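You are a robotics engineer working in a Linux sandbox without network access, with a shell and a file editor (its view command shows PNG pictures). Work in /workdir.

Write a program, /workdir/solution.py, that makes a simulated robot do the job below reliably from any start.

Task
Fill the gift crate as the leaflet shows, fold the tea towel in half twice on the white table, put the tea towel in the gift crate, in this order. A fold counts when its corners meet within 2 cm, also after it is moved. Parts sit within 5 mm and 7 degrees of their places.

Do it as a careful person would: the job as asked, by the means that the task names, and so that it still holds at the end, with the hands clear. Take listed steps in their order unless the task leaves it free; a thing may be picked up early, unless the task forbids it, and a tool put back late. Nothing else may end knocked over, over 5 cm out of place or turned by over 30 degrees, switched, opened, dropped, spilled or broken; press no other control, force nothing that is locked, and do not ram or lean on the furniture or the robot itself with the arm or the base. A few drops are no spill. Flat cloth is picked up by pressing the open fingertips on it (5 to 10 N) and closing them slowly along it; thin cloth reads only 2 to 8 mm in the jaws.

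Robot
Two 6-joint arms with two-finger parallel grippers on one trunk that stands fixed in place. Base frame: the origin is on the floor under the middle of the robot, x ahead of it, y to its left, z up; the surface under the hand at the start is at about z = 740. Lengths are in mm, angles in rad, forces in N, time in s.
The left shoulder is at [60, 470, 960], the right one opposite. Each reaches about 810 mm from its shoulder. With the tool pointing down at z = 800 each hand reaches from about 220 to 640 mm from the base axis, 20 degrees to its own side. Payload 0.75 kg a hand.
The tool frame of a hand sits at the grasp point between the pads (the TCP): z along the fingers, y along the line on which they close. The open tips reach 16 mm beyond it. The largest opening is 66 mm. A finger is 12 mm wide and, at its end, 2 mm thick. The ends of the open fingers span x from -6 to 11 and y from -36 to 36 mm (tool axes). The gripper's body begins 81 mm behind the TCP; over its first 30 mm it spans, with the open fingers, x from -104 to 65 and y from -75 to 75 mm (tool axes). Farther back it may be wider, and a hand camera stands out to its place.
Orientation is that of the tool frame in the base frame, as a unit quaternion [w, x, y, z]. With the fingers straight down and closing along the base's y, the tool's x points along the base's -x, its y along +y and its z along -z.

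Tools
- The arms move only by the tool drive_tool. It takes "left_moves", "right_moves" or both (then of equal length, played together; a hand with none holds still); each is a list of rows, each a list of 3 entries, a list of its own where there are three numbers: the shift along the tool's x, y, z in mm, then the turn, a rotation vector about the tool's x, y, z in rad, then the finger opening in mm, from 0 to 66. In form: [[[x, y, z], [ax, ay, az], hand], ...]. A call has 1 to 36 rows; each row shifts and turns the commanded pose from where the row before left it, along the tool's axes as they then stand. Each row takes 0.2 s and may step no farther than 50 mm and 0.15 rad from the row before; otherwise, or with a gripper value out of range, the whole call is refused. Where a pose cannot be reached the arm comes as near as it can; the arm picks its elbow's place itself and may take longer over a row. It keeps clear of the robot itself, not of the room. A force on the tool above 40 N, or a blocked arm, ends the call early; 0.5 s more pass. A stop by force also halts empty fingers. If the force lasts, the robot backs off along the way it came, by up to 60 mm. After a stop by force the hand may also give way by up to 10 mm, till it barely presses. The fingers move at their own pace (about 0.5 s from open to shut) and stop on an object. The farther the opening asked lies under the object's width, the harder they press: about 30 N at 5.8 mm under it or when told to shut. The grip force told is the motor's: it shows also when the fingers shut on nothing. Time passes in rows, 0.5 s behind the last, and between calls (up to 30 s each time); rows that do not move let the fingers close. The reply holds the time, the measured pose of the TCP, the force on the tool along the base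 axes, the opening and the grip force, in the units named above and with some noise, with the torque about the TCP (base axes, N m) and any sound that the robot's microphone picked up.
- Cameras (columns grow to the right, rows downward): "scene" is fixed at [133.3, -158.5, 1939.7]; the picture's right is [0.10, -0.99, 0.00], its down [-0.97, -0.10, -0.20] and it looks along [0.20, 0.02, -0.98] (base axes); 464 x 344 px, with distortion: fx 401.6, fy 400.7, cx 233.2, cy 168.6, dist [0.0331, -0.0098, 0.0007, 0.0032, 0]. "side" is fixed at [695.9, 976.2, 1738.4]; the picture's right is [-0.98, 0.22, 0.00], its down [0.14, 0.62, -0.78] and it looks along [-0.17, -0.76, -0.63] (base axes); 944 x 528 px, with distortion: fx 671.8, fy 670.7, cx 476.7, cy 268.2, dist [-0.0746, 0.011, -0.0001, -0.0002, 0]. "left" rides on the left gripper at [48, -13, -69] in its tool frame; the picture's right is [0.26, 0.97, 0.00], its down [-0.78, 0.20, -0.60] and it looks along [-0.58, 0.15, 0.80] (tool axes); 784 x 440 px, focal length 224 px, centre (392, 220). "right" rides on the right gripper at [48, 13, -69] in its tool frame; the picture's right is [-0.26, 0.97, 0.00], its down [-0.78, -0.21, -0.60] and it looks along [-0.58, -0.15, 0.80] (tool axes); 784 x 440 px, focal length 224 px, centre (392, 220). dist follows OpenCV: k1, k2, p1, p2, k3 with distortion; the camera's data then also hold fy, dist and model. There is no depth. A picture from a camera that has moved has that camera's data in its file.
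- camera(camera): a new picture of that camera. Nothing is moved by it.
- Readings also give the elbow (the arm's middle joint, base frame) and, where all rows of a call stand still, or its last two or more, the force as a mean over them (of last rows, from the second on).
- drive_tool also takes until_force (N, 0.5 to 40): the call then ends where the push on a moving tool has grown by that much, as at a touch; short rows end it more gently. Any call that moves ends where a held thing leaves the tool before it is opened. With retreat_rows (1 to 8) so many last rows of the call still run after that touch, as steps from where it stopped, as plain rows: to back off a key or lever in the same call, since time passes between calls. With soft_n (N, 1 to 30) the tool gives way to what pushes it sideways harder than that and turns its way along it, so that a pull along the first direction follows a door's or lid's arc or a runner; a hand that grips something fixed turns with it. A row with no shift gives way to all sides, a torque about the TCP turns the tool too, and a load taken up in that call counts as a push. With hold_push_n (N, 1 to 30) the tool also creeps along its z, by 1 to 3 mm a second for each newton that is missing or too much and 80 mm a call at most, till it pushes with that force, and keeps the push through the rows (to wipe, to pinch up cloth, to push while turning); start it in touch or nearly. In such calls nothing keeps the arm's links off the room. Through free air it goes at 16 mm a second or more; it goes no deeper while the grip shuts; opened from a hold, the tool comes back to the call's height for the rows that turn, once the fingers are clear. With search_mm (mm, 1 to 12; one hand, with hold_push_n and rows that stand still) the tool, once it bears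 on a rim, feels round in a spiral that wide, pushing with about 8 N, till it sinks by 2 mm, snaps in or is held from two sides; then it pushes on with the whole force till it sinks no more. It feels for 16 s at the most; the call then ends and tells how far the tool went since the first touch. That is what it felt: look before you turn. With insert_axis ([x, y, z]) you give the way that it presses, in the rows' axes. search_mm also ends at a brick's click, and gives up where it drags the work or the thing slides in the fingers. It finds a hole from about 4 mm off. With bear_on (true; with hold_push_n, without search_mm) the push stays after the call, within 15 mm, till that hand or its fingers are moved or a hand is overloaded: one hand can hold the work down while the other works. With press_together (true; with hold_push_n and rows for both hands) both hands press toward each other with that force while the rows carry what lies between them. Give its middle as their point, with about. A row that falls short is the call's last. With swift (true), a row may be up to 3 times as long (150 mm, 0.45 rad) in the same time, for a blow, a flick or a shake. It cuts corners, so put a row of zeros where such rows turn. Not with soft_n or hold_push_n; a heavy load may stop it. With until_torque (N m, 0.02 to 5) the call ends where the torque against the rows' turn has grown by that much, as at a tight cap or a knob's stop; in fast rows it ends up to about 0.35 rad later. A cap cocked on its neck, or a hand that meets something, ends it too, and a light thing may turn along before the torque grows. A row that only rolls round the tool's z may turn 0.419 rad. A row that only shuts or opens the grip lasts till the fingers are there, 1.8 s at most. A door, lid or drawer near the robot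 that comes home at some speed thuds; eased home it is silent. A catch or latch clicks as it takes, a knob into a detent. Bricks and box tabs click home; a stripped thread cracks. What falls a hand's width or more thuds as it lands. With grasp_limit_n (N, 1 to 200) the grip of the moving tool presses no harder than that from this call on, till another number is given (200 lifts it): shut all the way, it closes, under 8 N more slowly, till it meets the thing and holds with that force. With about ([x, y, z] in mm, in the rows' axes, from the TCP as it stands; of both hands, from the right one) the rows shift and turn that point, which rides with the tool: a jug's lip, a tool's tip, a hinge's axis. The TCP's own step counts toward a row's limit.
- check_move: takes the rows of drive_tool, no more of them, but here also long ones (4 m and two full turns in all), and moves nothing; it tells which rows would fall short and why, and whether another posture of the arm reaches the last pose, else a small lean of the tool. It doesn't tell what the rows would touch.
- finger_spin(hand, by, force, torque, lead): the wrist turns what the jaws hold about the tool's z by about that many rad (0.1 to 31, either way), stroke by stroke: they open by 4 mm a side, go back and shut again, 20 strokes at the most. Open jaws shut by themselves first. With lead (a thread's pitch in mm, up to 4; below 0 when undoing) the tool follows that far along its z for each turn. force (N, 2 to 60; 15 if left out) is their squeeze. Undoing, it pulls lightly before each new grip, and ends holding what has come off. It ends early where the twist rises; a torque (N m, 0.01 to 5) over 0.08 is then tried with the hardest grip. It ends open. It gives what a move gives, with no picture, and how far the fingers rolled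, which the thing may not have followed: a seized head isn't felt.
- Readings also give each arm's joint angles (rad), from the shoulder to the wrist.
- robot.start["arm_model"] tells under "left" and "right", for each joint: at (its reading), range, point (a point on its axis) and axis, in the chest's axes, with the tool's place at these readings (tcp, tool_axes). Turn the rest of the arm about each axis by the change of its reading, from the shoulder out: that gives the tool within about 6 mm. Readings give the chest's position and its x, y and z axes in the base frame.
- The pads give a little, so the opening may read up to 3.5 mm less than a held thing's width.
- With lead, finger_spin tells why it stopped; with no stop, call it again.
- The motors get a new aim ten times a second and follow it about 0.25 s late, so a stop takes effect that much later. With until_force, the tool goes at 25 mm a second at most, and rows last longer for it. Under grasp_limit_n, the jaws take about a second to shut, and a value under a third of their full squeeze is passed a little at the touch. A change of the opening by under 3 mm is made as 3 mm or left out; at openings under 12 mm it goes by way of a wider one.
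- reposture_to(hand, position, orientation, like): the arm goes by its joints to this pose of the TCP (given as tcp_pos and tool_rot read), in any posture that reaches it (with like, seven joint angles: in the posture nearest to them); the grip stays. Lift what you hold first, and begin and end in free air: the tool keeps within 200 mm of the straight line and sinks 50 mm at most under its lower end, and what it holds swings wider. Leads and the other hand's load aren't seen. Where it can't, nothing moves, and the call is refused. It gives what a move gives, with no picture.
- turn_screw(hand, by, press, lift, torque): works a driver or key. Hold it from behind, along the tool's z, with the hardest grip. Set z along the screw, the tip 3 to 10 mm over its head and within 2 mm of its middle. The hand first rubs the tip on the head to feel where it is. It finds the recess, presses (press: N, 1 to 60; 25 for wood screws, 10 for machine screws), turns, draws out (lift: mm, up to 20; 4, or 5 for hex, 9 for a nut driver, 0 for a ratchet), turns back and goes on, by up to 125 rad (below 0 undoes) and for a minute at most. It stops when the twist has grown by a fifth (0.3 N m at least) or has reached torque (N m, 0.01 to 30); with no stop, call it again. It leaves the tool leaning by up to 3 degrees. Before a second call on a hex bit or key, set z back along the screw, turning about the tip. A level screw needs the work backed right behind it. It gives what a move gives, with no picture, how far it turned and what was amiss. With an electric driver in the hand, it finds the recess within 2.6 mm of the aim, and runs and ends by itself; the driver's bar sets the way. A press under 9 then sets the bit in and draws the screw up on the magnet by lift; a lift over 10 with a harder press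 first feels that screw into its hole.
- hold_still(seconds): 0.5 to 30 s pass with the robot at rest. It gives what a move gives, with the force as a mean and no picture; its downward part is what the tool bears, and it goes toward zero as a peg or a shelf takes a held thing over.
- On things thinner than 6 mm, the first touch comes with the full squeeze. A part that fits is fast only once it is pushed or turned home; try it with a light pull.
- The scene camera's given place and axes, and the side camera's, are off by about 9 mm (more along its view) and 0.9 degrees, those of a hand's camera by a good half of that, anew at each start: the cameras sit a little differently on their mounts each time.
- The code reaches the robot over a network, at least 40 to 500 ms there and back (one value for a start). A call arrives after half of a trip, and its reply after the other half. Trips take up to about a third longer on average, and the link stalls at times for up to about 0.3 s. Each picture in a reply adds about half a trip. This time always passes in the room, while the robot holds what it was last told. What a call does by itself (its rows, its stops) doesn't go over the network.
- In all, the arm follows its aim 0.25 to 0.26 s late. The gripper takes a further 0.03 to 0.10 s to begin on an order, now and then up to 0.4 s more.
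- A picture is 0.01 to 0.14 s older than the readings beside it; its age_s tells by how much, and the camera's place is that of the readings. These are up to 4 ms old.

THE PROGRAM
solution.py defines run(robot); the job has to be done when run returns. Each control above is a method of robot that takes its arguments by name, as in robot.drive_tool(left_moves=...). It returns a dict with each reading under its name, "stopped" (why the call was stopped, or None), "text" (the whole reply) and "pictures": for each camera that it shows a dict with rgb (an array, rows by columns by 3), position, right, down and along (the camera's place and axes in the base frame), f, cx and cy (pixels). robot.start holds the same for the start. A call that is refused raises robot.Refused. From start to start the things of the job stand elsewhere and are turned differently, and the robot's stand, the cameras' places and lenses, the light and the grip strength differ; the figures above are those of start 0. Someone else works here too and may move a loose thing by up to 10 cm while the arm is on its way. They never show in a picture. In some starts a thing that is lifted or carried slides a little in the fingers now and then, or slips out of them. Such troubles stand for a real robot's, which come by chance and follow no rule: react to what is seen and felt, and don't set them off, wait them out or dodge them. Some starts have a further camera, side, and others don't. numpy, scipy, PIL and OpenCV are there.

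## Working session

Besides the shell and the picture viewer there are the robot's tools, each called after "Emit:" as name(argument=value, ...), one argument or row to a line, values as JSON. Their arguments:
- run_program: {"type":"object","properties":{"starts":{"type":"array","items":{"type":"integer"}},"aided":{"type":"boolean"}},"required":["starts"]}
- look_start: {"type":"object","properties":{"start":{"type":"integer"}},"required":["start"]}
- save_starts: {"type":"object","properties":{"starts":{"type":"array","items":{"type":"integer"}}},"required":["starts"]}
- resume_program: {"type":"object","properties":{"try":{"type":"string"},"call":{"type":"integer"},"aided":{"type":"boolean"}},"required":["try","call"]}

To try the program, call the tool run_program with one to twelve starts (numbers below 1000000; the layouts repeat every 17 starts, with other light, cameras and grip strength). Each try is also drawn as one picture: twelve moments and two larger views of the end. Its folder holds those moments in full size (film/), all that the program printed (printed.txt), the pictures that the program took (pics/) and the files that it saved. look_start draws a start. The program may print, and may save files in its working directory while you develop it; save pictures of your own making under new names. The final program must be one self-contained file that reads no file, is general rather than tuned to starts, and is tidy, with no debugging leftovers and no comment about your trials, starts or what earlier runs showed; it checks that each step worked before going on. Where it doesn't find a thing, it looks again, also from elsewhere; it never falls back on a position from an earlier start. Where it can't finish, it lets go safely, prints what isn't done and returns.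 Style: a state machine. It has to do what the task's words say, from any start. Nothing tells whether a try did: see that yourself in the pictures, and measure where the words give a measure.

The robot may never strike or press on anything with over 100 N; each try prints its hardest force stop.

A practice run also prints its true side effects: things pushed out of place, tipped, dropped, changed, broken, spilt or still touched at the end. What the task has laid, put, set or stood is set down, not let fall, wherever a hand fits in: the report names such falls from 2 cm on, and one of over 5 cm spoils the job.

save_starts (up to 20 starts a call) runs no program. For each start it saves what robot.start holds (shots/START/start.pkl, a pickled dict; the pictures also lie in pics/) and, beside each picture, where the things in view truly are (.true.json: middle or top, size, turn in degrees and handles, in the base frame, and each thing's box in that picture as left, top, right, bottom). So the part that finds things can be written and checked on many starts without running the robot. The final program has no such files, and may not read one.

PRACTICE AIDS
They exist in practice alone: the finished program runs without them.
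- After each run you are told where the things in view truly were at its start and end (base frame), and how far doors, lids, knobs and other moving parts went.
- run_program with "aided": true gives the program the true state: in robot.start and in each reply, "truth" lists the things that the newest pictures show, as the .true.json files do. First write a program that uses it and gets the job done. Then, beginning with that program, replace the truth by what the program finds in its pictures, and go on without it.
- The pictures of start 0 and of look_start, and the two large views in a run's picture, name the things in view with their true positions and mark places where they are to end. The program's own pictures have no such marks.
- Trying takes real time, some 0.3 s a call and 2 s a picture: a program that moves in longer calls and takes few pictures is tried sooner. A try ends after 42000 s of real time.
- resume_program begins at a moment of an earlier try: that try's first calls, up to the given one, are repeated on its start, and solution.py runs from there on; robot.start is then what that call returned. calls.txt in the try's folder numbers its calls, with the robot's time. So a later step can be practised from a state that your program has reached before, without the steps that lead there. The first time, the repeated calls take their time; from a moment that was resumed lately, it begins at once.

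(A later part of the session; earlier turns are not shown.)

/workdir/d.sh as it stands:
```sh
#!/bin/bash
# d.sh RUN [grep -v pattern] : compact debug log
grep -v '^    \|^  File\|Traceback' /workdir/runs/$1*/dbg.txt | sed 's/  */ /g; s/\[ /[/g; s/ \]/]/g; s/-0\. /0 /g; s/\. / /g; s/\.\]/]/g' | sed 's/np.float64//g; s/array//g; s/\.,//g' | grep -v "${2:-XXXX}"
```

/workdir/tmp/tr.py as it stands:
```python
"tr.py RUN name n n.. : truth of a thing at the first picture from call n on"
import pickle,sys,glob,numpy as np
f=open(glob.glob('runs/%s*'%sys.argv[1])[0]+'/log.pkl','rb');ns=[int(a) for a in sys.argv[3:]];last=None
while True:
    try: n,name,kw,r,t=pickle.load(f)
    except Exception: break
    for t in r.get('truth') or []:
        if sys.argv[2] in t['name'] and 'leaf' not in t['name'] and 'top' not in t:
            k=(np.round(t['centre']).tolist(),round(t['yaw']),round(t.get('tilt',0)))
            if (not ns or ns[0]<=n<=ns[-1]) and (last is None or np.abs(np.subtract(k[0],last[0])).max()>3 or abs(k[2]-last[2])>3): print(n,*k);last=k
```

View /workdir/tmp/a.png

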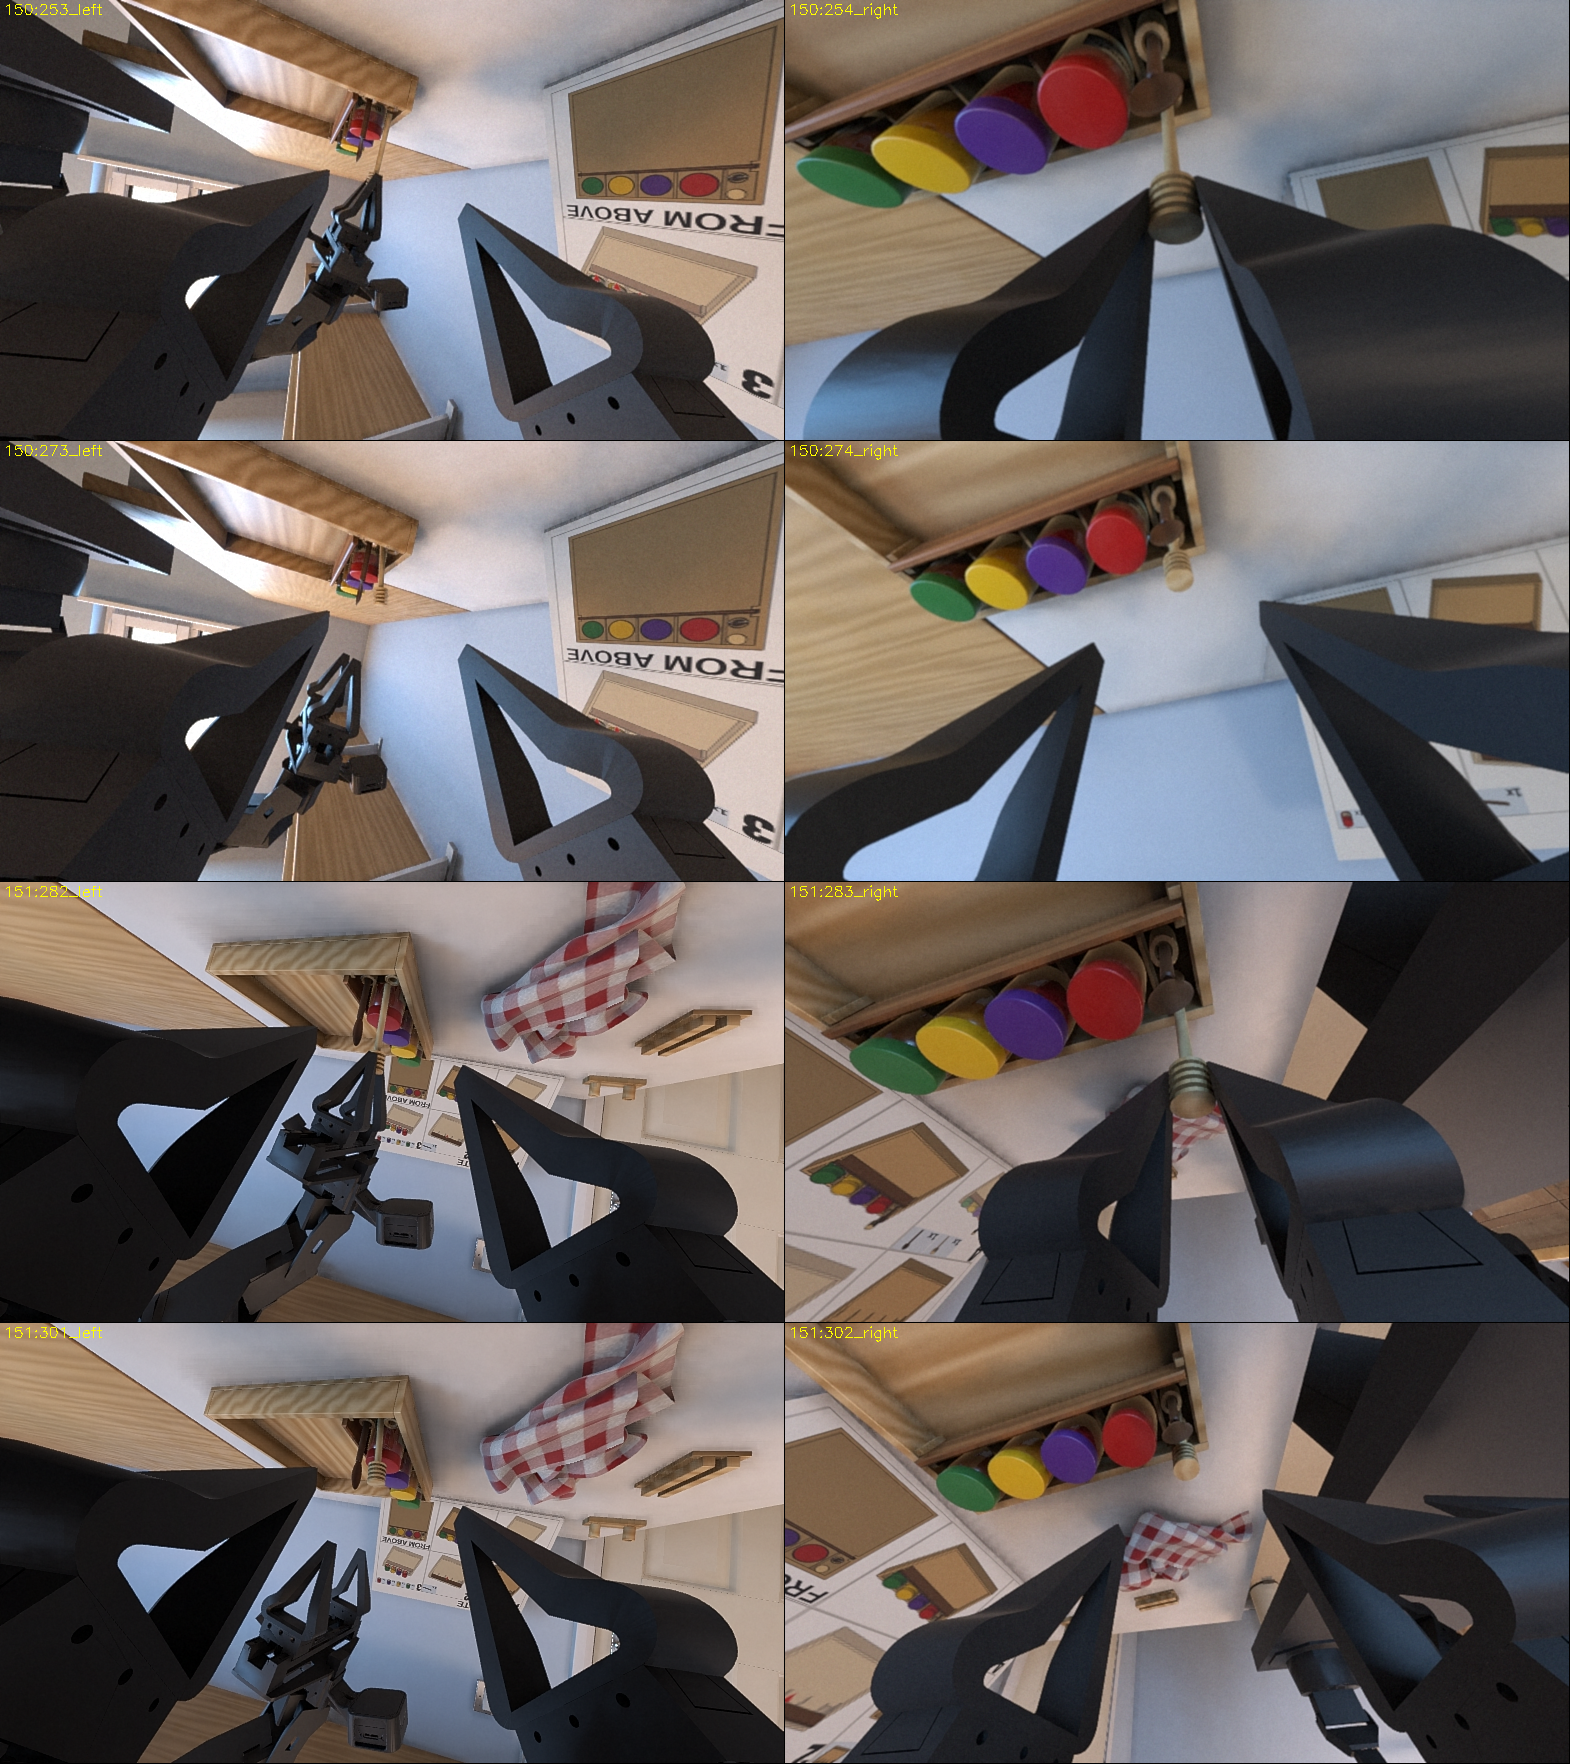

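```bash
cd /workdir && ./d.sh 051_start158 ' off \|route' | awk -F'[][ ]' '$2>=47 && $2<=135' | cut -c1-200; python tmp/tr.py 051_start158 'divider' 47 140
```

```text
[47 53s] closed 4.9 [0.2 2.2 -0.1 0.1 0.1 -0.1]
[49 55s] == PLACE
[49 55s] place divider 5.12
[52 62s] crate left 64 0.69 [-0.5 -0.8 -0.2 0.1 0.3 0.1]
[53 62s] crate right 54 0.78 [0.7 1.7 0.9 0.3 0.1 -0.2]
[53 62s] load left divider 4.9 48 0.83 [-1.3 0.5 -0.1 -0.9 -0.7 1.2] err [3.1 -0.8 0.6 -0.2 1.9 1] [0.1 -1.1 0.6]
[53 62s] load right divider 4.9 52 0.86 [0.6 -0.4 0.9 0.9 -0.3 -1.2] err [2.8 -0.3 -0.5 0 0.8 1] [0.4 -1.7 -0.5]
[57 65s] crate left 37 0.69 [0.4 -1.3 0 0.3 0.3 0.2]
[58 65s] crate right 51 0.75 [0.4 0.7 -0.3 0.1 0.1 -0.2]
[58 65s] load left divider 4.9 48 0.83 [-1.2 0.4 -0.7 -1.3 0.9 1] err [2.8 -1.3 0.9 0.4 2 1] [0.7 -0.7 0.9]
[58 65s] load right divider 4.9 51 0.69 [0.4 0.8 -0.1 0.3 -0.3 0.8] err [3.1 -2.1 0.7 -0.3 2.2 1] [0.4 0.2 0.7]
[63 76s] crate left 31 0.85 [0.1 -1.4 0.1 0.2 0.2 -0.1]
[64 76s] crate right 44 0.72 [-1 0 0.2 0.1 0 -0.1]
[64 76s] load left divider 4.9 40 0.88 [0.3 0.1 -0.3 -0.7 4.3 0.3] err [3.4 -2.2 0.4 -0.4 4 5] [0 0.2 0.4]
[64 76s] load right divider 4.9 49 0.61 [0.7 1.9 0.3 -0.1 -0.6 1.2] err [3.8 -4.2 -0.3 -1.1 3.6 5] [-0.1 2.2 -0.3]
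[64 76s] thread [-1.4 1.2 21.7 1.3 3.4 -0.4] [0.1 1.6 -1.5 0.3 0.3 0.3] [-8.4 -3.4 2.6] [-0.1 -1.6 22 1 5]
[64 76s] TROUBLE PLACE one end has missed its slot
[67 76s] == RESCUE_PART
[72 86s] follow [-1.9 3.5 9.4 0 -1.5 -0]
[73 86s] load right divider 4.9 46 0.23 [2.1 -2.1 0.8 2.4 0.4 -1.6] err [0.9 0.5 -0.7 -2.6 48.6 50] [3.1 -3 -0.7]
[73 86s] == CARRY
[73 86s] == PLACE
[73 86s] place divider 5.23
[76 96s] crate left 60 0.68 [0.9 0 0 0 0.3 -0.2]
[77 96s] crate right 51 0.58 [-0.3 -0.1 0.2 0 0.1 -0.2]
[77 96s] load left divider 4.9 47 0.82 [1.5 0 1.6 -0.4 0.8 0.3] err [3.7 -4.2 -2.2 -0.7 1.1 3] [0 2.2 -2.2]
[77 96s] load right divider 4.9 49 0.48 [-0.7 0.6 -1.2 -0.5 -0.6 2.1] err [4.1 -5.3 -0.8 -1.7 2.8 3] [-0.3 3.3 -0.8]
[81 99s] crate left 34 0.71 [0.4 -0.7 0.1 0.2 0.1 -0]
[82 99s] crate right 54 0.53 [-0.5 -0.4 -0.4 0.1 0.1 -0.2]
[82 99s] load left divider 4.9 47 0.79 [0.8 0 1.2 -0.2 0.1 0] err [4.6 -5 -2.5 -1.8 0.3 6] [-0.8 3.1 -2.5]
[82 99s] load right divider 4.9 47 0.5 [-0.9 0.1 -1.3 -0.4 0.1 1.6] err [5 -5.5 -0.8 -2.6 1.4 6] [-1.2 3.6 -0.8]
[88 111s] crate left 35 0.86 [0.5 0.2 0.1 0.3 0.2 -0.3]
[89 111s] crate right 49 0.63 [0.6 4 1.1 -0.3 -0.3 0.1]
[89 111s] load left divider 5.3 39 0.84 [0.4 0 0.7 -0.2 -0.7 -0.2] err [4.7 -5.3 -1.4 -2 1.5 4] [-0.4 5.2 -1.4]
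[89 111s] load right divider 5.3 52 0.54 [0.1 0.8 -0.1 -0.1 -0.3 1] err [4.9 -6.2 -1.3 -2.5 2.4 4] [-0.5 6.2 -1.3]
[89 111s] thread [-0.1 -0.6 19.7 2.2 -1.1 -0.6] [2 3.1 -3.5 -1.4 -0.1 -0.5] [9.1 4.5 -0.6] [0.6 -4.7 21 2 4]
[90 113s] sink 0 0 [0 -2.2 13 -0.2 -0.2 -0.3] [-6 -2.3 10.5]
[91 114s] sink 0 0 [0.5 -1.7 9.2 0 0 -0.4] [-10.5 -5.6 17.3]
[92 115s] sink 0 0 [0.7 -1.6 6.7 -0.2 0.1 -0.2] [-9.7 -4.5 17]
[93 116s] sink 0 0 [0.8 -1.1 5.2 -0.1 0 0.1] [0.2 -2.1 12.9]
[94 117s] sink 0 0 [1.3 -0.5 4.5 0 -0.4 -0.1] [-0.1 -1.6 10.5]
[95 118s] STOP right hand out of reach, approached as far as the arm can: row 1 (row 1: the arm can't take that pose from this posture; short by 0.0 mm and 0.052 rad)
[97 120s] == CHECK_PART
[98 120s] crate left 43 0.9 [0.5 -2.4 -0.2 0.2 0.1 -0]
[99 120s] crate right 48 0.49 [-0.3 -0.7 0.3 0.1 0 -0.1]
[100 124s] verify divider left 41 0.71 [1.6 -1 -4.7 0.2 -1.3 1.3] true [0.4 -6.7 0 3 0]
[100 124s] verify divider right 78 0.26 [1.4 -7 0.1 -0.8 0 2.8] true [0.4 -6.7 0 3 0]
[102 128s] crate right 94 0.66 [-0.4 -0.7 -0.4 -0.2 -0.1 -0.2]
[104 130s] crate right 108 0.58 [0.8 -1.2 0 0.2 0 -0]
[104 130s] verify divider right 59 0.8 [-1 -5.4 -2.2 0.9 -0.1 3] true [0.4 -6.7 0 3 0]
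[104 130s] verify divider right 55 0.66 [0.4 -6.5 0.1 -0.2 0.1 3] true [0.4 -6.7 0 3 0]
[106 132s] crate right 86 0.74 [-0.4 -0.4 0.4 -0.3 0 -0.1]
[106 132s] verify divider right 52 0.44 [2 -2.2 -6.4 -0.7 -0.9 -1.2] true [0.4 -6.7 0 3 0]
[106 132s] verify divider right 53 0.3 [1.3 -1.2 -4.6 -0.6 -1.1 -0.8] true [0.4 -6.7 0 3 0]
[106 132s] NOT SEATED
[106 132s] == PICK
[106 132s] pick divider right [1 0 27]/15/w6
[108 134s] sight divider 67 0.64 [1.2 -1.8 -4.6 -2.4 -0.3 2.7] err [4.3 -9.3 -9.2 -1.4 2.1 0]
[110 136s] sight divider 76 0.23 [0.4 -3.5 -3.6 -0.1 -0.8 1] err [4.8 -12.7 -12.7 -0.5 2 0]
[113 138s] sight divider 91 0.16 [-0.6 1 0.7 -0.1 -0.2 0.1] err [4.3 -11.8 -12 -0.3 2.2 0]
[113 138s] TROUBLE PICK it is not where it was
[116 138s] == RESCUE_PART
[122 145s] follow [-1.6 2.6 7.1 -0.1 -1.2 0.1]
[122 145s] == FIND_PART
[126 151s] lead None 0.5 [819 -562 742] [0 0.01 1]
[129 155s] lead right 0.61 [260 -456 740] [0 0.13 0.99]
[134 160s] confirm 0 [0.3 0.13] 0 [266.76 -451.23 759.07] [-0.01 0.21 0.98] [-149.2 -202.2 -7.9 -8.9 12.4 0]
[134 160s] confirm 18 [0.3 0.13] 0 [261.69 -448.54 771.82] [0 0.22 0.98] [-154.3 -199.5 4.8 -9 12.5 0]
[134 160s] confirm 36 [0.3 0.11] 0 [277.49 -447.58 777.03] [-0.01 0.21 0.98] [-138.5 -198.6 10 -8.9 12 0]
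[134 160s] lead right 0.48 [366 -495 744] [0 1 0.01]
47 [357.0, 51.0, 900.0] -90 2
50 [420.0, -259.0, 823.0] 6 1
54 [422.0, -258.0, 813.0] 6 1
55 [418.0, -255.0, 814.0] 6 0
61 [413.0, -259.0, 796.0] 7 15
62 [417.0, -255.0, 789.0] 7 5
70 [417.0, -255.0, 834.0] 7 5
71 [346.0, -565.0, 903.0] 163 50
74 [418.0, -251.0, 826.0] 7 3
78 [418.0, -250.0, 816.0] 8 6
86 [415.0, -247.0, 792.0] 9 5
87 [416.0, -251.0, 788.0] 8 4
90 [417.0, -251.0, 781.0] 9 4
92 [416.0, -250.0, 777.0] 9 4
95 [416.0, -249.0, 767.0] 9 0
```

```bash
cd /workdir && cat src/e_models.py | sed -n 95,250p; cat src/f_plan.py | sed -n 1,130p
```

```text
            found.append(T)
    return found


def rectangle(lo, hi, z):
    """The four sides of a level rectangle, anticlockwise."""
    c = [(lo[0], lo[1], z), (hi[0], lo[1], z), (hi[0], hi[1], z), (lo[0], hi[1], z)]
    return list(zip(c, c[1:] + c[:1]))


class Crate(Model):
    """The crate's y axis points toward the bays of the jars."""

    OUTER, INNER, RIM, FLOOR, SLOT, SOCKET_TOP = 133.0, 125.0, 40.0, 6.0, 68.0, 34.0
    SOCKETS = {"spoon": (-108, 86.5), "dipper": (-108, 115.5)}
    BAYS = {"red": (-67.75, 98.6), "purple": (-13.25, 98.6), "yellow": (41.25, 98.6), "green": (96.2, 98.6)}

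    def __init__(self):
        o, i = self.OUTER, self.INNER
        self.edges, self.edge_tones = np.zeros((0, 2, 3)), np.zeros((0, 3))
        self.lines(rectangle((-o, -o), (o, o), self.RIM), 22, ANY)
        self.lines(rectangle((-o, -o), (o, o), 1), 44, ANY)
        self.lines(rectangle((-i, -i), (i, i), self.RIM), 21, DARKER)
        self.walls = len(self.edges)
        self.boxes = [((-o, -o, 0), (o, -i, self.RIM)), ((-o, i, 0), (o, o, self.RIM)),
                      ((-o, -o, 0), (-i, o, self.RIM)), ((i, -o, 0), (o, o, self.RIM))]
        for x in -95 + 54.5 * np.arange(4):
            self.boxes.append(((x - 1.6, 75, 0), (x + 1.6, i, 28)))
            self.lines(rectangle(*self.boxes[-1], 28)[1::2], 17, LIGHTER)
        for x, y in itertools.product((-i, i - 7), (self.SLOT - 8.5, self.SLOT + 3.5)):
            self.boxes.append(((x, y, 0), (x + 7, y + 5, 38)))
            self.lines(rectangle(*self.boxes[-1], 38), 10, LIGHTER)
        for place in self.SOCKETS.values():
            self.lines(arc(at_height(place, self.SOCKET_TOP), 9, 10), 9, LIGHTER)
            self.lines(arc(at_height(place, self.SOCKET_TOP - 1), 4.1, 6), 9, DARKER)
        super().__init__("wood", [box(*corners) for corners in self.boxes], [ANY] * 4)

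    def lines(self, lines, length, tone):
        edges = np.concatenate([pieces(a, b, length) for a, b in lines])
        self.edges = np.concatenate([self.edges, edges])
        self.edge_tones = np.vstack([self.edge_tones, np.tile(tone, (len(edges), 1))])

    def outline(self, view, T):
        seen = ~behind_boxes(apply(inv(T), view.eye), self.edges.mean(1), self.boxes)
        return self.edges[seen], self.edge_tones[seen]


BROWNER = 0.6 * DARKER + 0.6 * WARMER
LID_TONES = {"red": vec(0.9, -0.9, -0.2), "purple": vec(-0.2, -0.9, 0.9),
             "yellow": vec(0.3, 0.7, -1.0), "green": vec(-1.2, 1.2, -0.2)}
SHAFT = cylinder(3.5, 0, 75, 12)

CRATE = Crate()
JARS = {colour: Model(colour, [cylinder(21.5, 44, 57, 32), cylinder(22.5, 0, 44)], [tone, None])
        for colour, tone in LID_TONES.items()}
DIVIDER = Model("wood", [box((-124, -3, 0), (124, 3, 42))], [BROWNER])
BLOCK = Model("wood", [box((-45, -22, 0), (45, 22, 18))], [BROWNER])
SPOON = Model(None, [SHAFT, ellipsoid((10.2, 2, 16.2), 88)], [DARKER, ANY])
DIPPER = Model("cream", [SHAFT, cylinder(9.5, 75, 97)], [ANY] * 2)
HOLDER = Model("wood", [box((-45, -18, 0), (45, 18, 12))] + [cylinder(9, 12, 40) + x * EX for x in (-28, 28)],
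               [WARMER] * 3)


def printed(*corners):
    """A patch on the leaflet, its corners given to the right of its middle and up from its foot."""
    return [up * unit((0.51, 0, 1)) + vec(depth, -right, 0) for right, up in corners for depth in (0, 0.5)]


# The leaflet with its stand, and the lower row of its pictures, which no shelf hides.
LEAFLET = Model("wood", [[(x, y, z) for x, z in ((-2, 0), (134, 268), (195, 0)) for y in (-212, 212)],
                         printed((83, 14), (185, 14), (185, 118), (83, 118)),
                         printed((-62, 28), (38, 12), (62, 95), (-38, 108)),
                         printed((-183, 22), (-103, 8), (-88, 70), (-163, 82))], [None] + [BROWNER] * 3)


def joined(*members):
    """One model of several, each given with its pose."""
    return Model("wood", [apply(T, part) for model, T in members for part in model.parts],
                 [tone for model, _ in members for tone in model.tones], [model for model, _ in members])


IN_BLOCK, IN_HOLDER = pose(6 * UP), {"spoon": pose((-28, 0, 12)), "dipper": pose((28, 0, 12))}
DIVIDER_IN_BLOCK = joined((BLOCK, pose()), (DIVIDER, IN_BLOCK))
FULL_HOLDER = joined((HOLDER, pose()), (SPOON, IN_HOLDER["spoon"]), (DIPPER, IN_HOLDER["dipper"]))
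DIPPER_IN_HOLDER = joined((HOLDER, pose()), (DIPPER, IN_HOLDER["dipper"]))


def best_fit(view, model, guesses, shift, turn, least=0.5):
    """The best of the fits from some guesses, or None if none shows enough of the thing."""
    best = None
    for guess in guesses:
        fit = model.fit(view, guess, shift, turn)
        worth = fit.merit * min(1, 2 * fit.used.mean())
        if worth > least:
            best, least = fit, worth
    return best


def brownness(view):
    return (view.shades @ vec(2.2, -0.5, -3.2)) * (1 - view.likeness("red"))


def find_crate(view, low, high):
    side = [[(t, 129, Crate.RIM), (t, 119, Crate.RIM)] for t in np.linspace(-110, 110, 9)]
    probes = np.concatenate([apply(level((0, 0, 0), k * math.pi / 2), side) for k in range(4)]).round()
    guesses = sweep(view, 7 * view.shades.mean(-1), probes, low, high, np.arange(0, 90, 2) * DEG, 6, 3.0)
    return best_fit(view, CRATE, guesses, 6, 0.03, 0.36)


def find_jar(jar, view, low, high):
    probes = np.array([[r * toward(a) + 54 * UP for r in (inner, 33)]
                       for a in np.arange(12) * math.pi / 6 for inner in (7, 16)])
    guesses = sweep(view, view.likeness(jar.colour), probes, low, high, [0], 6)
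    return best_fit(view, jar, guesses, (5, 5, 3), 0.02)


def find_divider(view, low, high, model=DIVIDER_IN_BLOCK):
    probes = np.array([[(x, 0, 32), (x, y, 32)] for x in (-115, -95, -75, -55, 55, 75, 95, 115) for y in (-26, 26)]
                      + [[(x, y, 18), (x, 3 * y, 18)] for x in (-30, 0, 30) for y in (-14, 14)], float)
    guesses = sweep(view, brownness(view), probes, low, high, np.arange(-90, 90, 3) * DEG, 8)
    return best_fit(view, model, guesses, (8, 8, 5), (0.03, 0.03, 0.05))


def find_lying(model, view, low, high):
    across, along = model.high[0], model.high[2] / 2
    probes = [[(side * max(across - 8, 0), share * along), (side * (across + 11), share * along)]
              for side in (-1, 1) for share in (-0.8, -0.3, 0.3, 0.8)]
    probes += [[(share * across, side * (along - 6)), (share * across, side * (along + 11))]
               for side in (-1, 1) for share in np.linspace(-0.7, 0.7, 1 + 2 * round(across / 30)) * (across > 15)]
    probes = np.dstack([probes, np.full((len(probes), 2), round(model.high[1]))])
    image = -1.5 * view.shades.min(-1)
    if model.colour in LID_TONES:
        image = 0.3 * np.minimum(image, 2) + 3 * view.likeness(model.colour)
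    guesses = sweep(view, image, probes, low, high, np.arange(-90, 90, 3 if across > 100 else 10) * DEG, 8)
    guesses = [T @ level((0, 0, 0), yaw) @ model.lying for T in guesses for yaw in (0, math.pi)]
    return best_fit(view, model, guesses, (7, 7, 3), (0.05, 0.05, 0.12), 0.4)


def find_leaflet(view, low, high):
    pairs = [((inner, up), (outer, up)) for inner, outer in ((172, 198), (96, 70), (25, 66), (-40, -74), (-160, -196))
             for up in (35, 55)] + [((right, 32), (right, 2)) for right in (-125, 10, 105, 165)]
    probes = np.array([printed(*pair)[::2] for pair in pairs]).round()
    guesses = sweep(view, brownness(view), probes, (520, low[1]), high, np.arange(-21, 22, 3) * DEG, 5)
    return best_fit(view, LEAFLET, guesses, (6, 6, 3), (0.01, 0.02, 0.03), 0.25)


def find_holder(view, low, high, model=FULL_HOLDER):
    probes = np.array([[(x, y, 10), (x, 4 * y, 10)] for x in (-36, 0, 36) for y in (-8, 8)]
                      + [[(x, 0, 10), (1.6 * x, 0, 10)] for x in (-38, 38)]
                      + [[(x, 0, z), (x + d, 0, z)] for x in (-28, 28) for z in (60, 98) for d in (-20, 20)], float)
    guesses = sweep(view, brownness(view), probes, low, high, np.arange(-90, 90, 12) * DEG, 8)
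    guesses = [T @ level((0, 0, 0), yaw) for T in guesses for yaw in (0, math.pi)]
    return best_fit(view, model, guesses, (6, 6, 4), (0.03, 0.03, 0.12))


# --------------------------------------------------------------------------
# The parts of the crate as the leaflet shows them, and the ways to hold them
# --------------------------------------------------------------------------

ROUND = [level((0, 0, 0), k * math.pi / 12) for k in range(24)]
QUARTERS, TWOFOLD = ROUND[::6], ROUND[::12]


class Grip:
    """A tool pose in a part's frame, with the fingertips `depth` beyond a point of the part."""

    def __init__(self, point, yaw, lean, width, cost=0.0, final=True, depth=6.0):
        R = downward(yaw * DEG, lean * DEG)
        self.tool = pose(point - R @ (TIP - depth * UP), R)
        self.width, self.cost, self.final = width, cost, final
        self.wide, self.ajar = min(OPEN, width + 30), width + 7
        self.scrapes = False  # whether the fingertips go down to the table

    def fits(self, width):
        return max(self.width - 4.5, 1.2) < width < self.width + 1.3


def lying_grips(model, points, yaws, width, depth):
    """Grips for a part that lies on its side, at points above the table under its middle."""
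    grips = [Grip(point, yaw, lean, width, 2 + abs(lean - 15) / 30, False, depth)
             for point, yaw, lean in itertools.product(points, yaws, (-15, 10, 35, 52))]
    for grip in grips:
        grip.tool, grip.wide, grip.scrapes = inv(model.lying) @ grip.tool, min(OPEN, width + 22), model.high[1] < 15
    return grips


class Part:
    """`home` is its place in the crate, reached from `entry` mm above; `turns` leave it looking the same."""

    def __init__(self, name, model, home, entry, turns, grips, wobble=0.012):
        self.name, self.model, self.entry, self.turns = name, model, entry, turns
        self.wobble = wobble  # how far it may lean in its place
        self.home = pose(at_height(home, Crate.FLOOR))
        self.grips = [grip for grip in grips if clearance(hand(grip.width + 4), grip.tool, [(model, pose())]) > 0.5]
        self.pose = None  # where it stands, if that is known
        self.last = None  # where it was before it went astray
        self.finds = []  # where it has been found since
        self.arm = self.grip = self.in_hand = None
        self.packed, self.retries = False, 0


def leaflet_parts():
    """The divider first, then the jars, then the spoon and the dipper."""
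    leans = (-15, 0, 15, 25, 35, 45)
    divider = [Grip((x, 0, 31), 0, lean, 6, abs(lean - 10) / 30 - x / 6, depth=4) for lean in leans for x in (0, -30)]
    divider += [Grip((x, 0, 28), 0, lean, 6, abs(x) / 30, final=False) for x, lean in
                [*itertools.product((-55, -70, -85), (35, 45, 55)), (-100, 25), (70, -35), (85, -20), (100, 0)]]
    jar = [Grip((0, 0, z), 0, lean, 44, abs(lean - 10) / 30 + z / 20) for lean in leans[1:] + (55,) for z in (42, 50)]
    shaft = [(47, 45), (47, 55), (47, 65), (49, 75), (53, 55), (53, 65), (55, 82)]
    spoon = [Grip((0, 0, 92), 0, lean, 4, abs(lean - 30) / 20) for lean in leans]
    spoon += [Grip((0, 0, 90), 90, lean, 20, 5 + abs(lean - 25) / 30) for lean in leans]
    spoon += [Grip((0, 0, z), yaw, lean, 7, 1 + abs(yaw - 90) / 60, depth=8) for z, lean in shaft for yaw in range(0, 180, 15)]
    dipper = [Grip((0, 0, 88), 0, lean, 19, abs(lean - 30) / 20) for lean in leans]
    dipper += [Grip((0, 0, z), 0, lean, 7, 1.0, final=False, depth=8) for z, lean in shaft]
    divider += lying_grips(DIVIDER, [(x, 0, 3) for x in (-75, 0, 75)], (0, 180), 42, 2)
    jar += lying_grips(JARS["red"], [(0, 0, 22.5)], (90, -90), 44, 7)
    spoon += lying_grips(SPOON, [(0, y, 3.5) for y in (15, -5, 35)], (90, -90), 7, 2.5)
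    dipper += lying_grips(DIPPER, [(0, 5, 6.5), (0, 30, 5)], (90, -90), 7, 4.5)
    return ([Part("divider", DIVIDER, (0, Crate.SLOT), 34, TWOFOLD, divider)]
            + [Part(colour + " jar", JARS[colour], bay, 42, ROUND, jar) for colour, bay in Crate.BAYS.items()]
            + [Part("spoon", SPOON, Crate.SOCKETS["spoon"], 28, TWOFOLD, spoon, 0.04),
               Part("dipper", DIPPER, Crate.SOCKETS["dipper"], 28, ROUND, dipper, 0.04)])


# --------------------------------------------------------------------------
# Choosing grips and ways that keep clear of everything
# --------------------------------------------------------------------------

# The table, the robot's own stand, the wall and its shelf.
ROOM = Solid(box((100, -1100, 600), (900, 600, TABLE)), box((-200, -800, 600), (160, 800, 852)),
             box((815, -1100, 600), (950, 1100, 1500)), box((470, -1100, 1380), (950, 1100, 1500)))
STAND = Solid(box((-200, -800, 600), (165, 800, 865)))
MEETINGS = [vec(400, 0, 880), vec(360, -50, 880), vec(360, 50, 880)]


def backed(T, distance):
    return shifted(T, -distance * T[:3, 2])


def reachable(arm, T, d):
    """T shifted by d, or by as much of it as is in reach."""
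    ends = [shifted(T, share * d) for share in (1, 0.7, 0.4)]
    return next((end for end in ends if arm.strain(end) < math.inf), ends[-1])


def cheapest(options):
    """The option whose first entry, its cost, is least."""
    return min(options, key=lambda option: option[0], default=(math.inf, None))


def access(arm, part, T, grip, opening, obstacles, heap=()):
    """The cost of the easiest way to reach a part at T with a grip, and the part's pose turned to suit it.

    The hand keeps clear of the obstacles, and if it can, of the heap of cloth.
    """
    options = []
    for turned in (T @ turn for turn in part.turns):
        tool = turned @ grip.tool
        cost = arm.strain(tool)
        if cost < math.inf and apply(tool, hand(opening).points)[:, 2].min() > TABLE - 4 and apply(tool, PALM)[:, 2].min() > TABLE + 7:
            cost += (arm.strain(shifted(tool, (part.entry + 20) * UP)) + arm.strain(backed(tool, 50))) / 3
            options.append((cost + grip.cost, turned))
    best = (math.inf, None)
    for cost, turned in sorted(options, key=lambda option: option[0]):
        if cost >= best[0]:
            break
        tool = turned @ grip.tool
        stages = [(opening, tool), (opening, backed(tool, 25)), (OPEN, backed(tool, 65))]
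        stages += [(grip.width, shifted(tool, height * UP)) for height in (0, 20, 40)]
        room = min(clearance(hand(width), place, obstacles, 12) for width, place in stages)
        if room > 1:
            buried = ramp(clearance(hand(opening), tool, heap, 10), 10, -20)
            best = cheapest([best, (cost + 4 * ramp(room, 12, 1) ** 2 + 8 * buried, turned)])
    return best


def accesses(arm, part, T, obstacles, heap, placing):
    """(cost, grip, turned pose) for each grip with which the part can be picked at T, or placed there."""
    found = [(*access(arm, part, T, grip, grip.ajar if placing else grip.wide, obstacles, heap), grip)
             for grip in part.grips if grip.final or not placing]
    return sorted(((cost, grip, turned) for cost, turned, grip in found if cost < math.inf), key=lambda o: o[0])
```

```bash
cd /workdir && ./d.sh 051_start153 ' off \|route\|crate ' | awk -F'[][ ]' '$2>=47 && $2<=190' | cut -c1-200; ./d.sh 051_start159 ' off \|route\|crate ' | awk -F'[][ ]' '$2>=47 && $2<=135' | cut -c1-200
```

```text
[48 58s] == PLACE
[48 58s] place divider 1.73
[52 67s] load left divider 4.9 38 0.87 [0.8 0.5 -4.5 -0.2 -0.5 0.9] err [7.7 -1.9 0.3 -0.4 0.5 0] [-1.1 -0.6 0.3]
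[52 67s] load right divider 4.9 23 0.89 [0.6 -0.1 0 1.3 0.2 -1] err [7.4 -1.3 0 0 1.1 0] [-0.5 -0.3 0]
[57 70s] load left divider 4.9 38 0.9 [-0.2 0.1 0 -0.5 -0.3 0.7] err [7.8 -1.1 0.9 0.2 0.9 1] [-0.5 -0.6 0.9]
[57 70s] load right divider 4.9 23 0.88 [0.4 -0.1 -0.1 0.5 0.3 -0.7] err [7.5 -0.6 0.8 0.7 0.1 1] [0 -0.3 0.8]
[64 83s] load left divider 4.9 32 0.88 [1.3 0.2 -0.2 -0.6 -4.5 0.7] err [7.8 0.1 -0.2 -0.7 4.4 4] [-1.3 -1.6 -0.2]
[64 83s] load right divider 4.9 22 0.97 [0.5 -0.4 -0.3 0.3 0.6 -0.9] err [7.2 0.7 -0.1 0 3.6 4] [-0.6 -1.1 -0.1]
[64 83s] thread [1.2 2.1 23.9 0.3 -3.6 0.6] [2.2 0.4 0.3 0.2 -0.1 0.3] [3.4 1.1 0.5] [0.8 -1 24 1 4]
[64 83s] TROUBLE PLACE one end has missed its slot
[67 83s] == RESCUE_PART
[72 94s] follow [-1.3 1.7 6.4 0.6 0.4 0.1]
[73 94s] load right divider 4.9 22 0.56 [-0.1 -0.1 -0.2 0.1 0 0.2] err [5.7 0.7 0.4 0.5 21 21] [-0.4 1.2 0.4]
[73 94s] == CARRY
[73 94s] == PLACE
[73 94s] place divider 1.73
[77 102s] load left divider 4.9 38 0.87 [-0.5 0.1 -0.1 -0.3 -0.5 1] err [7.7 0.7 -0.2 -0.1 0.7 1] [-0.5 -1.6 -0.2]
[77 102s] load right divider 4.9 21 0.93 [0.6 -0.1 -0.2 0.3 0.4 -0.9] err [7.5 1.3 -0.2 0.7 0.2 1] [0.2 -1.4 -0.2]
[81 105s] load left divider 4.9 38 0.86 [-0.4 0.1 -0.2 -0.4 -0.4 0.9] err [7.6 0.8 0.5 -0.4 0.8 1] [-0.3 -1.5 0.5]
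[81 105s] load right divider 4.9 21 0.91 [0.6 -0.1 -0.2 0.5 0.4 -0.9] err [7.3 1.4 0.5 0.2 0.2 1] [0.4 -1.3 0.5]
[88 118s] load left divider 4.9 34 0.9 [0.9 0.2 -0.4 -0.6 -3.8 0.7] err [7.4 1.1 -1.1 -1 3.8 3] [-3.1 -1.4 -1.1]
[88 118s] load right divider 4.9 22 0.94 [0.6 -0.2 -0.2 0.4 0.7 -1.1] err [7 1.8 -1 -0.1 3.1 3] [-2.3 -0.9 -1]
[88 118s] thread [1.6 1.8 24 -0.1 -3.1 0.4] [2.1 0 0.2 0.1 0.2 -0.1] [2.9 0.5 -0.1] [2 -1 25 0 3]
[88 118s] TROUBLE PLACE one end has missed its slot
[91 118s] == RESCUE_PART
[96 128s] follow [0.8 -3.7 0.9 0.2 0.4 0.2]
[97 128s] load right divider 4.9 22 0.5 [0.1 0.1 0.2 0 -0.3 0.2] err [3.7 0.1 0.9 0.7 17.7 18] [-4.3 1.7 0.9]
[97 128s] == CARRY
[97 128s] == PLACE
[97 128s] place divider 1.73
[101 136s] load left divider 4.9 38 0.86 [-1.4 0 -0.2 -0.2 -0.2 1.3] err [7.9 1.1 -0.5 -0.6 0.5 1] [-2.9 -1.9 -0.5]
[101 136s] load right divider 4.9 22 0.93 [0.8 0.1 -0.1 0.3 0.5 -1.1] err [7.8 2 -0.5 0.3 0.6 1] [-2 -1.8 -0.5]
[105 139s] load left divider 4.9 38 0.9 [-0.5 0.1 -0.2 -0.3 -0.4 1] err [7.3 1.9 -0.7 -0.1 1.1 1] [-1.9 -1.2 -0.7]
[105 139s] load right divider 4.9 22 0.94 [0.7 0 -0.2 0.4 0.5 -1] err [7 2.7 -0.7 0.7 0.5 1] [-1.1 -1 -0.7]
[112 152s] load left divider 4.9 32 0.89 [0.1 -0.1 0.8 -0.4 -3.9 1] err [7.9 2.1 -1.5 -1.2 4 3] [-3.6 -3.9 -1.5]
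[112 152s] load right divider 4.9 22 0.93 [0.8 -0.2 -0.3 0.1 0.9 -1.2] err [7.5 3.1 -1.3 0 3.1 3] [-2.6 -3.5 -1.3]
[112 152s] thread [2.9 2.6 22.7 0.3 -3.1 0.4] [2.7 -0.3 -0.3 -0.1 0 0.1] [4.3 0.3 0.5] [1 1 24 0 3]
[112 152s] TROUBLE PLACE one end has missed its slot
[115 152s] == RESCUE_PART
[120 162s] follow [1.5 -4.4 2.5 0.4 0.7 0.2]
[121 162s] load right divider 4.9 22 0.5 [0.5 0.3 1.9 0.8 -0.8 -0.2] err [2.7 -0.1 -2.2 0.7 14.1 15] [-6 0.7 -2.2]
[121 162s] == CARRY
[121 162s] == PLACE
[121 162s] place divider 1.73
[125 170s] load left divider 4.9 38 0.86 [-2.5 0 -2.2 -0.2 -0.1 1.5] err [8.2 1.2 -0.7 -0.5 0.4 1] [-4.3 -4.2 -0.7]
[125 170s] load right divider 4.9 21 0.93 [0.8 -0.2 -0.4 -0.4 0.6 -1] err [7.9 2.2 -0.5 0.6 0.9 1] [-3.3 -3.9 -0.5]
[128 172s] load left divider 4.9 38 0.87 [-0.6 0 0.5 -0.3 -0.7 1.3] err [7.3 1.2 -0.8 -0.4 0.6 1] [-4.3 -3.3 -0.8]
[128 172s] load right divider 4.9 22 0.91 [1 -0.1 -0.2 0.2 0.7 -1.2] err [7 2.3 -0.8 0.7 0.4 1] [-3.2 -3 -0.8]
[133 184s] load left divider 4.9 33 0.79 [2.9 0.4 -0.5 -0.1 3.5 1.6] err [7.4 4.6 -1.3 -1.8 3.7 4] [-4.7 -2.4 -1.3]
[133 184s] load right divider 4.9 22 0.96 [1.1 -0.4 -0.4 -0.1 1.1 -1.8] err [6.7 6 -1 0 4.7 4] [-3.3 -1.7 -1]
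[133 184s] thread [-6.3 2.6 25.1 0 4.7 0.3] [2.9 1.2 0.5 0.1 0.1 0] [3.6 0.7 -0.5] [8 -1 26 0 4]
[133 184s] TROUBLE PLACE one end has missed its slot
[136 184s] == RESCUE_PART
[141 194s] follow [1.4 -8.6 1.6 0.2 0.4 0.8]
[142 194s] load right divider 4.9 22 0.4 [-0.1 0 -0.2 -0.1 -0.5 -0.1] err [0 0 1.2 0.9 18.7 19] [1.9 7.9 1.2]
[142 194s] == CARRY
[142 194s] == PLACE
[142 194s] place divider 1.72
[146 202s] load left divider 4.9 37 0.86 [-6.1 -0.4 -0.8 -0.1 -0.1 0.7] err [6.9 0.5 0.8 0.2 0.3 0] [0.4 0.1 0.8]
[146 202s] load right divider 4.9 20 0.94 [0.4 0.8 0.5 0.8 0.3 -0.7] err [7.6 0.8 0.3 0.6 0.9 0] [0.7 -0.5 0.3]
[151 206s] load left divider 4.9 38 0.89 [-1.6 0 0.1 -0.4 -0.5 1] err [8 -0.1 0.2 -0.3 0.9 1] [-0.9 -1.3 0.2]
[151 206s] load right divider 4.9 21 0.9 [0.7 0 -0.1 0.5 0.5 -1] err [7.9 0.7 0.1 0.5 0.3 1] [-0.1 -1.1 0.1]
[157 218s] load left divider 4.9 33 0.86 [1.1 0.2 0.3 -0.7 -3.9 1] err [8 0.7 -1.2 -0.3 4 3] [-1.9 -2.4 -1.2]
[157 218s] load right divider 4.9 20 0.96 [0.8 -0.4 -0.3 0.3 0.9 -1.1] err [7.4 1.7 -1.1 0.8 3 3] [-0.9 -1.8 -1.1]
[157 218s] thread [1.2 0.8 23 0.3 -3 0.3] [1 0 -0.2 0.1 0 0] [4 0.3 0.4] [1 1 24 0 3]
[157 218s] TROUBLE PLACE one end has missed its slot
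[160 218s] == RESCUE_PART
[165 228s] follow [0.7 -2.5 1.1 0.2 0.3 0.1]
[166 228s] load right divider 4.9 22 0.53 [0.6 0.6 2.4 0.6 -1.2 -0.2] err [4 -0.1 -2.4 0.8 14.6 15] [-2.5 2.5 -2.4]
[166 228s] == CARRY
[166 228s] == PLACE
[166 228s] place divider 1.72
[170 236s] load left divider 4.9 37 0.86 [-1.9 0.1 -3 -0.3 0.5 1.2] err [7.4 0.7 -0.2 -0.4 0.7 1] [-1.8 -1.6 -0.2]
[170 236s] load right divider 4.9 22 0.92 [0.7 -0.1 -0.3 -0.1 0.5 -0.8] err [7.1 1.5 -0.1 0.4 1.2 1] [-1 -1.4 -0.1]
[175 240s] load left divider 4.9 37 0.89 [-0.5 0 0.2 -0.3 -0.5 0.7] err [7.3 0.6 -0.5 -0.1 0.5 1] [-1.8 -1.6 -0.5]
[175 240s] load right divider 4.9 22 0.92 [0.6 0 -0.1 0.2 0.4 -0.8] err [7.2 1.2 -0.5 0.5 0.1 1] [-1.2 -1.5 -0.5]
[182 253s] load left divider 4.9 34 0.87 [-1.9 -0.5 2.7 -0.2 -0.9 1.1] err [7.1 -1.4 -2.6 -1 1.2 1] [-4.9 -4.1 -2.6]
[182 253s] load right divider 4.9 22 0.96 [0.9 -0.1 -0.4 -0.5 0.9 -1.2] err [6.9 -0.3 -2.5 0.3 1.2 1] [-3.7 -3.9 -2.5]
[182 253s] thread [2.6 3.5 22.5 1.2 0.3 0.6] [3.4 0.3 0.6 0.2 -0.5 0.4] [4.5 0.3 -2.8] [1.2 1 25 0 1]
[183 255s] sink 0 0 [-1.2 -1.5 9.5 -0.3 0.2 0.3] [-2.4 -0.2 0.7]
[184 256s] sink 0 0 [-0.3 0 -1.1 0 -0.3 -0.2] [1 -0.3 1.8]
[186 260s] == CHECK_PART
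[189 265s] verify divider left 26 0.81 [0.2 -0.7 -1.4 -0.4 0.1 -0.5] true [0 0 0 0 0]
[189 265s] verify divider right 67 0.87 [0.1 -0.8 -1.4 -0.3 0 -0.2] true [0 0 0 0 0]
[189 265s] == NEXT_PART
[189 265s] == PICK
[189 265s] pick red jar right [0 0 36]/0/w44
[47 56s] == PLACE
[47 56s] place divider 5.15
[51 65s] load left divider 4.8 25 0.89 [-2.3 0.5 -3.1 0 -0.9 0.6] err [2.2 -2.8 0.6 -0.1 0.7 0] [4.2 1.6 0.6]
[51 65s] load right divider 4.8 38 0.89 [1.9 -1 0.1 0.1 1.1 -0.9] err [0.4 -2.3 -0.8 0.5 0.6 0] [2.7 0.4 -0.8]
[56 69s] load left divider 4.8 23 0.86 [-0.5 0.4 -1.7 0 -0.9 0.5] err [1 -1.2 0.9 -0.1 0.9 0] [2.3 1.3 0.9]
[56 69s] load right divider 4.8 37 0.91 [1.7 -0.4 0.6 0.1 0.9 -0.5] err [0.1 -0.8 -0.6 0.1 0.4 0] [1.4 0.8 -0.6]
[63 82s] load left divider 4.8 18 0.49 [0.7 -0.5 2.2 -0.2 4.6 -0.6] err [-0.6 -1.4 -3 0 4.3 3] [1.2 -1 -3]
[63 82s] load right divider 4.8 39 0.83 [-1.9 0.4 -0.5 0.8 -2.1 1.1] err [0.5 -2.2 -1.4 -1.4 2.2 3] [2.5 -0.6 -1.4]
[63 82s] thread [3.5 -1.2 25.6 -0.1 2.2 -0.5] [-0.3 -1 1.7 -0.2 -0.1 0.2] [-6.1 -2.9 2.6] [0.7 2.7 27 1 3]
[63 82s] TROUBLE PLACE one end has missed its slot
[66 82s] == RESCUE_PART
[71 92s] follow [4.5 -2.2 -9.2 0 -0.1 0.1]
[72 92s] load right divider 4.8 37 0.92 [0.5 0 0.5 -0.4 -4.5 -0.6] err [-0.3 -0.5 -1.6 0.4 43.3 43] [1 -0.3 -1.6]
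[72 92s] == CARRY
[72 92s] == PLACE
[72 92s] place divider 5.07
[76 99s] load left divider 4.8 26 0.56 [-0.5 0.3 -1.5 0.5 -0.3 1.1] err [1.2 -1.7 -0.7 -1.3 0.8 1] [2.7 -0.6 -0.7]
[76 99s] load right divider 4.8 37 0.85 [1.9 -0.2 0.1 -0.2 0.5 -1.2] err [0.1 -0.7 -2 -0.2 0.3 1] [1.3 -0.8 -2]
[79 101s] load left divider 4.8 25 0.87 [-2.6 0.5 -2.8 -0.1 -1.8 0.7] err [0.1 -1 2.5 -0.5 1.5 1] [1.2 -0.7 2.5]
[79 101s] load right divider 4.8 37 0.85 [3.2 -0.1 1.6 0.1 1.4 -1.1] err [-0.9 0.1 -0.7 0.2 0.1 1] [-0.2 -0.9 -0.7]
[86 114s] load left divider 4.8 22 0.54 [0.4 -0.4 1.5 0.3 1.9 0.3] err [-0.4 0 -2.1 -0.2 1.4 2] [1.2 -0.2 -2.1]
[86 114s] load right divider 4.8 36 0.95 [-0.2 0 -0.6 -0.2 -2.5 -0.4] err [-0.3 -0.2 -1.7 0.2 1.2 2] [1.3 -0.3 -1.7]
[86 114s] thread [5.8 1.4 28.3 -0.3 -1.2 0.2] [3.3 -1.4 5.1 -0.5 -0.3 0.2] [-8.1 -3.9 2.5] [3.7 1.9 30 0 2]
[87 116s] sink 0 0 [0.7 0.4 25.8 0 -0.1 0] [9.4 2.8 -2.1]
[88 117s] sink 0 0 [1.8 1 19.4 0.1 -0.3 0.3] [-3.2 -1 4]
[89 118s] sink 0 0 [-0.3 -0.6 12.6 -0.2 -0.2 -0.4] [-5.6 -2.5 4]
[90 119s] sink 0 0 [1.8 0.3 11.7 0.2 -0.6 0.1] [-7.4 -1.3 10]
[91 120s] sink 0 0 [1.9 0.3 11.6 0.3 -0.5 0] [-10.2 -3.9 10.2]
[94 124s] sink 2.7 0 [3 0.8 12.4 -0.1 -1.4 0.1] [-5 -0.2 7.7]
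[95 125s] sink 2.7 0 [3 0.6 12.8 -0.1 -1.5 0.1] [3.7 1.7 -0.2]
[98 130s] sink 2.7 180 [4.6 1.4 14.5 -0.3 -1.3 0.7] [-6.2 -3.6 8.6]
[99 131s] sink 2.7 180 [4.2 1.3 14.8 -0.3 -1.3 0.7] [8.9 3.6 1.1]
[102 135s] sink 2.7 65 [5 0.6 15.4 -0.5 -1.3 0.2] [-2.6 -0.1 9]
[103 136s] sink 2.7 65 [5 0.6 15.6 -0.5 -1.3 0.2] [0.8 0.5 4.1]
[106 140s] sink 2.7 -115 [4.4 2.7 14.8 -0.7 -0.9 1] [-10.7 -2.5 10.6]
[107 141s] sink 2.7 -115 [4.6 2.8 14.8 -0.6 -0.9 1.1] [-10.5 -2.9 10.3]
[110 146s] sink 2.7 -65 [5.1 0.3 15.5 -0.5 -1.2 0.6] [-2 -0.9 6.7]
[111 146s] sink 2.7 -65 [4.9 0.2 15.7 -0.4 -1.4 0.7] [8.4 3.8 1.6]
[114 151s] sink 2.7 115 [6.8 1 14.9 -0.4 -1.4 0.7] [-10.8 -5.1 12.3]
[115 152s] sink 2.7 115 [6.9 1 14.8 -0.4 -1.4 0.7] [-8.5 -3.2 12.4]
[118 157s] sink 5 0 [2.9 1.6 15.2 -0.8 -1.1 0.5] [-9 -2.9 10]
[119 158s] sink 5 0 [3.1 1.7 15.3 -0.6 -1.2 0.4] [-5.3 -0.5 5.6]
[122 162s] sink 5 180 [4 3.2 15 -0.4 -1 0.8] [-3.3 -1.7 9.6]
[123 163s] sink 5 180 [4.1 3.3 15 -0.4 -1.1 0.7] [-3.7 -1.7 9]
[123 163s] TROUBLE PLACE it does not go in
[126 163s] == RESCUE_PART
[131 172s] follow [-2.8 15.8 6.2 0.3 -0.1 2.3]
[132 172s] load right divider 4.8 34 0.9 [-0.3 0 -0.4 0 -6.5 0.3] err [-2.1 -0.1 -1.2 -0.6 35.9 35] [-1.9 -0.8 -1.2]
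[132 172s] == CARRY
[132 172s] == PLACE
[132 172s] place divider 5.13
```

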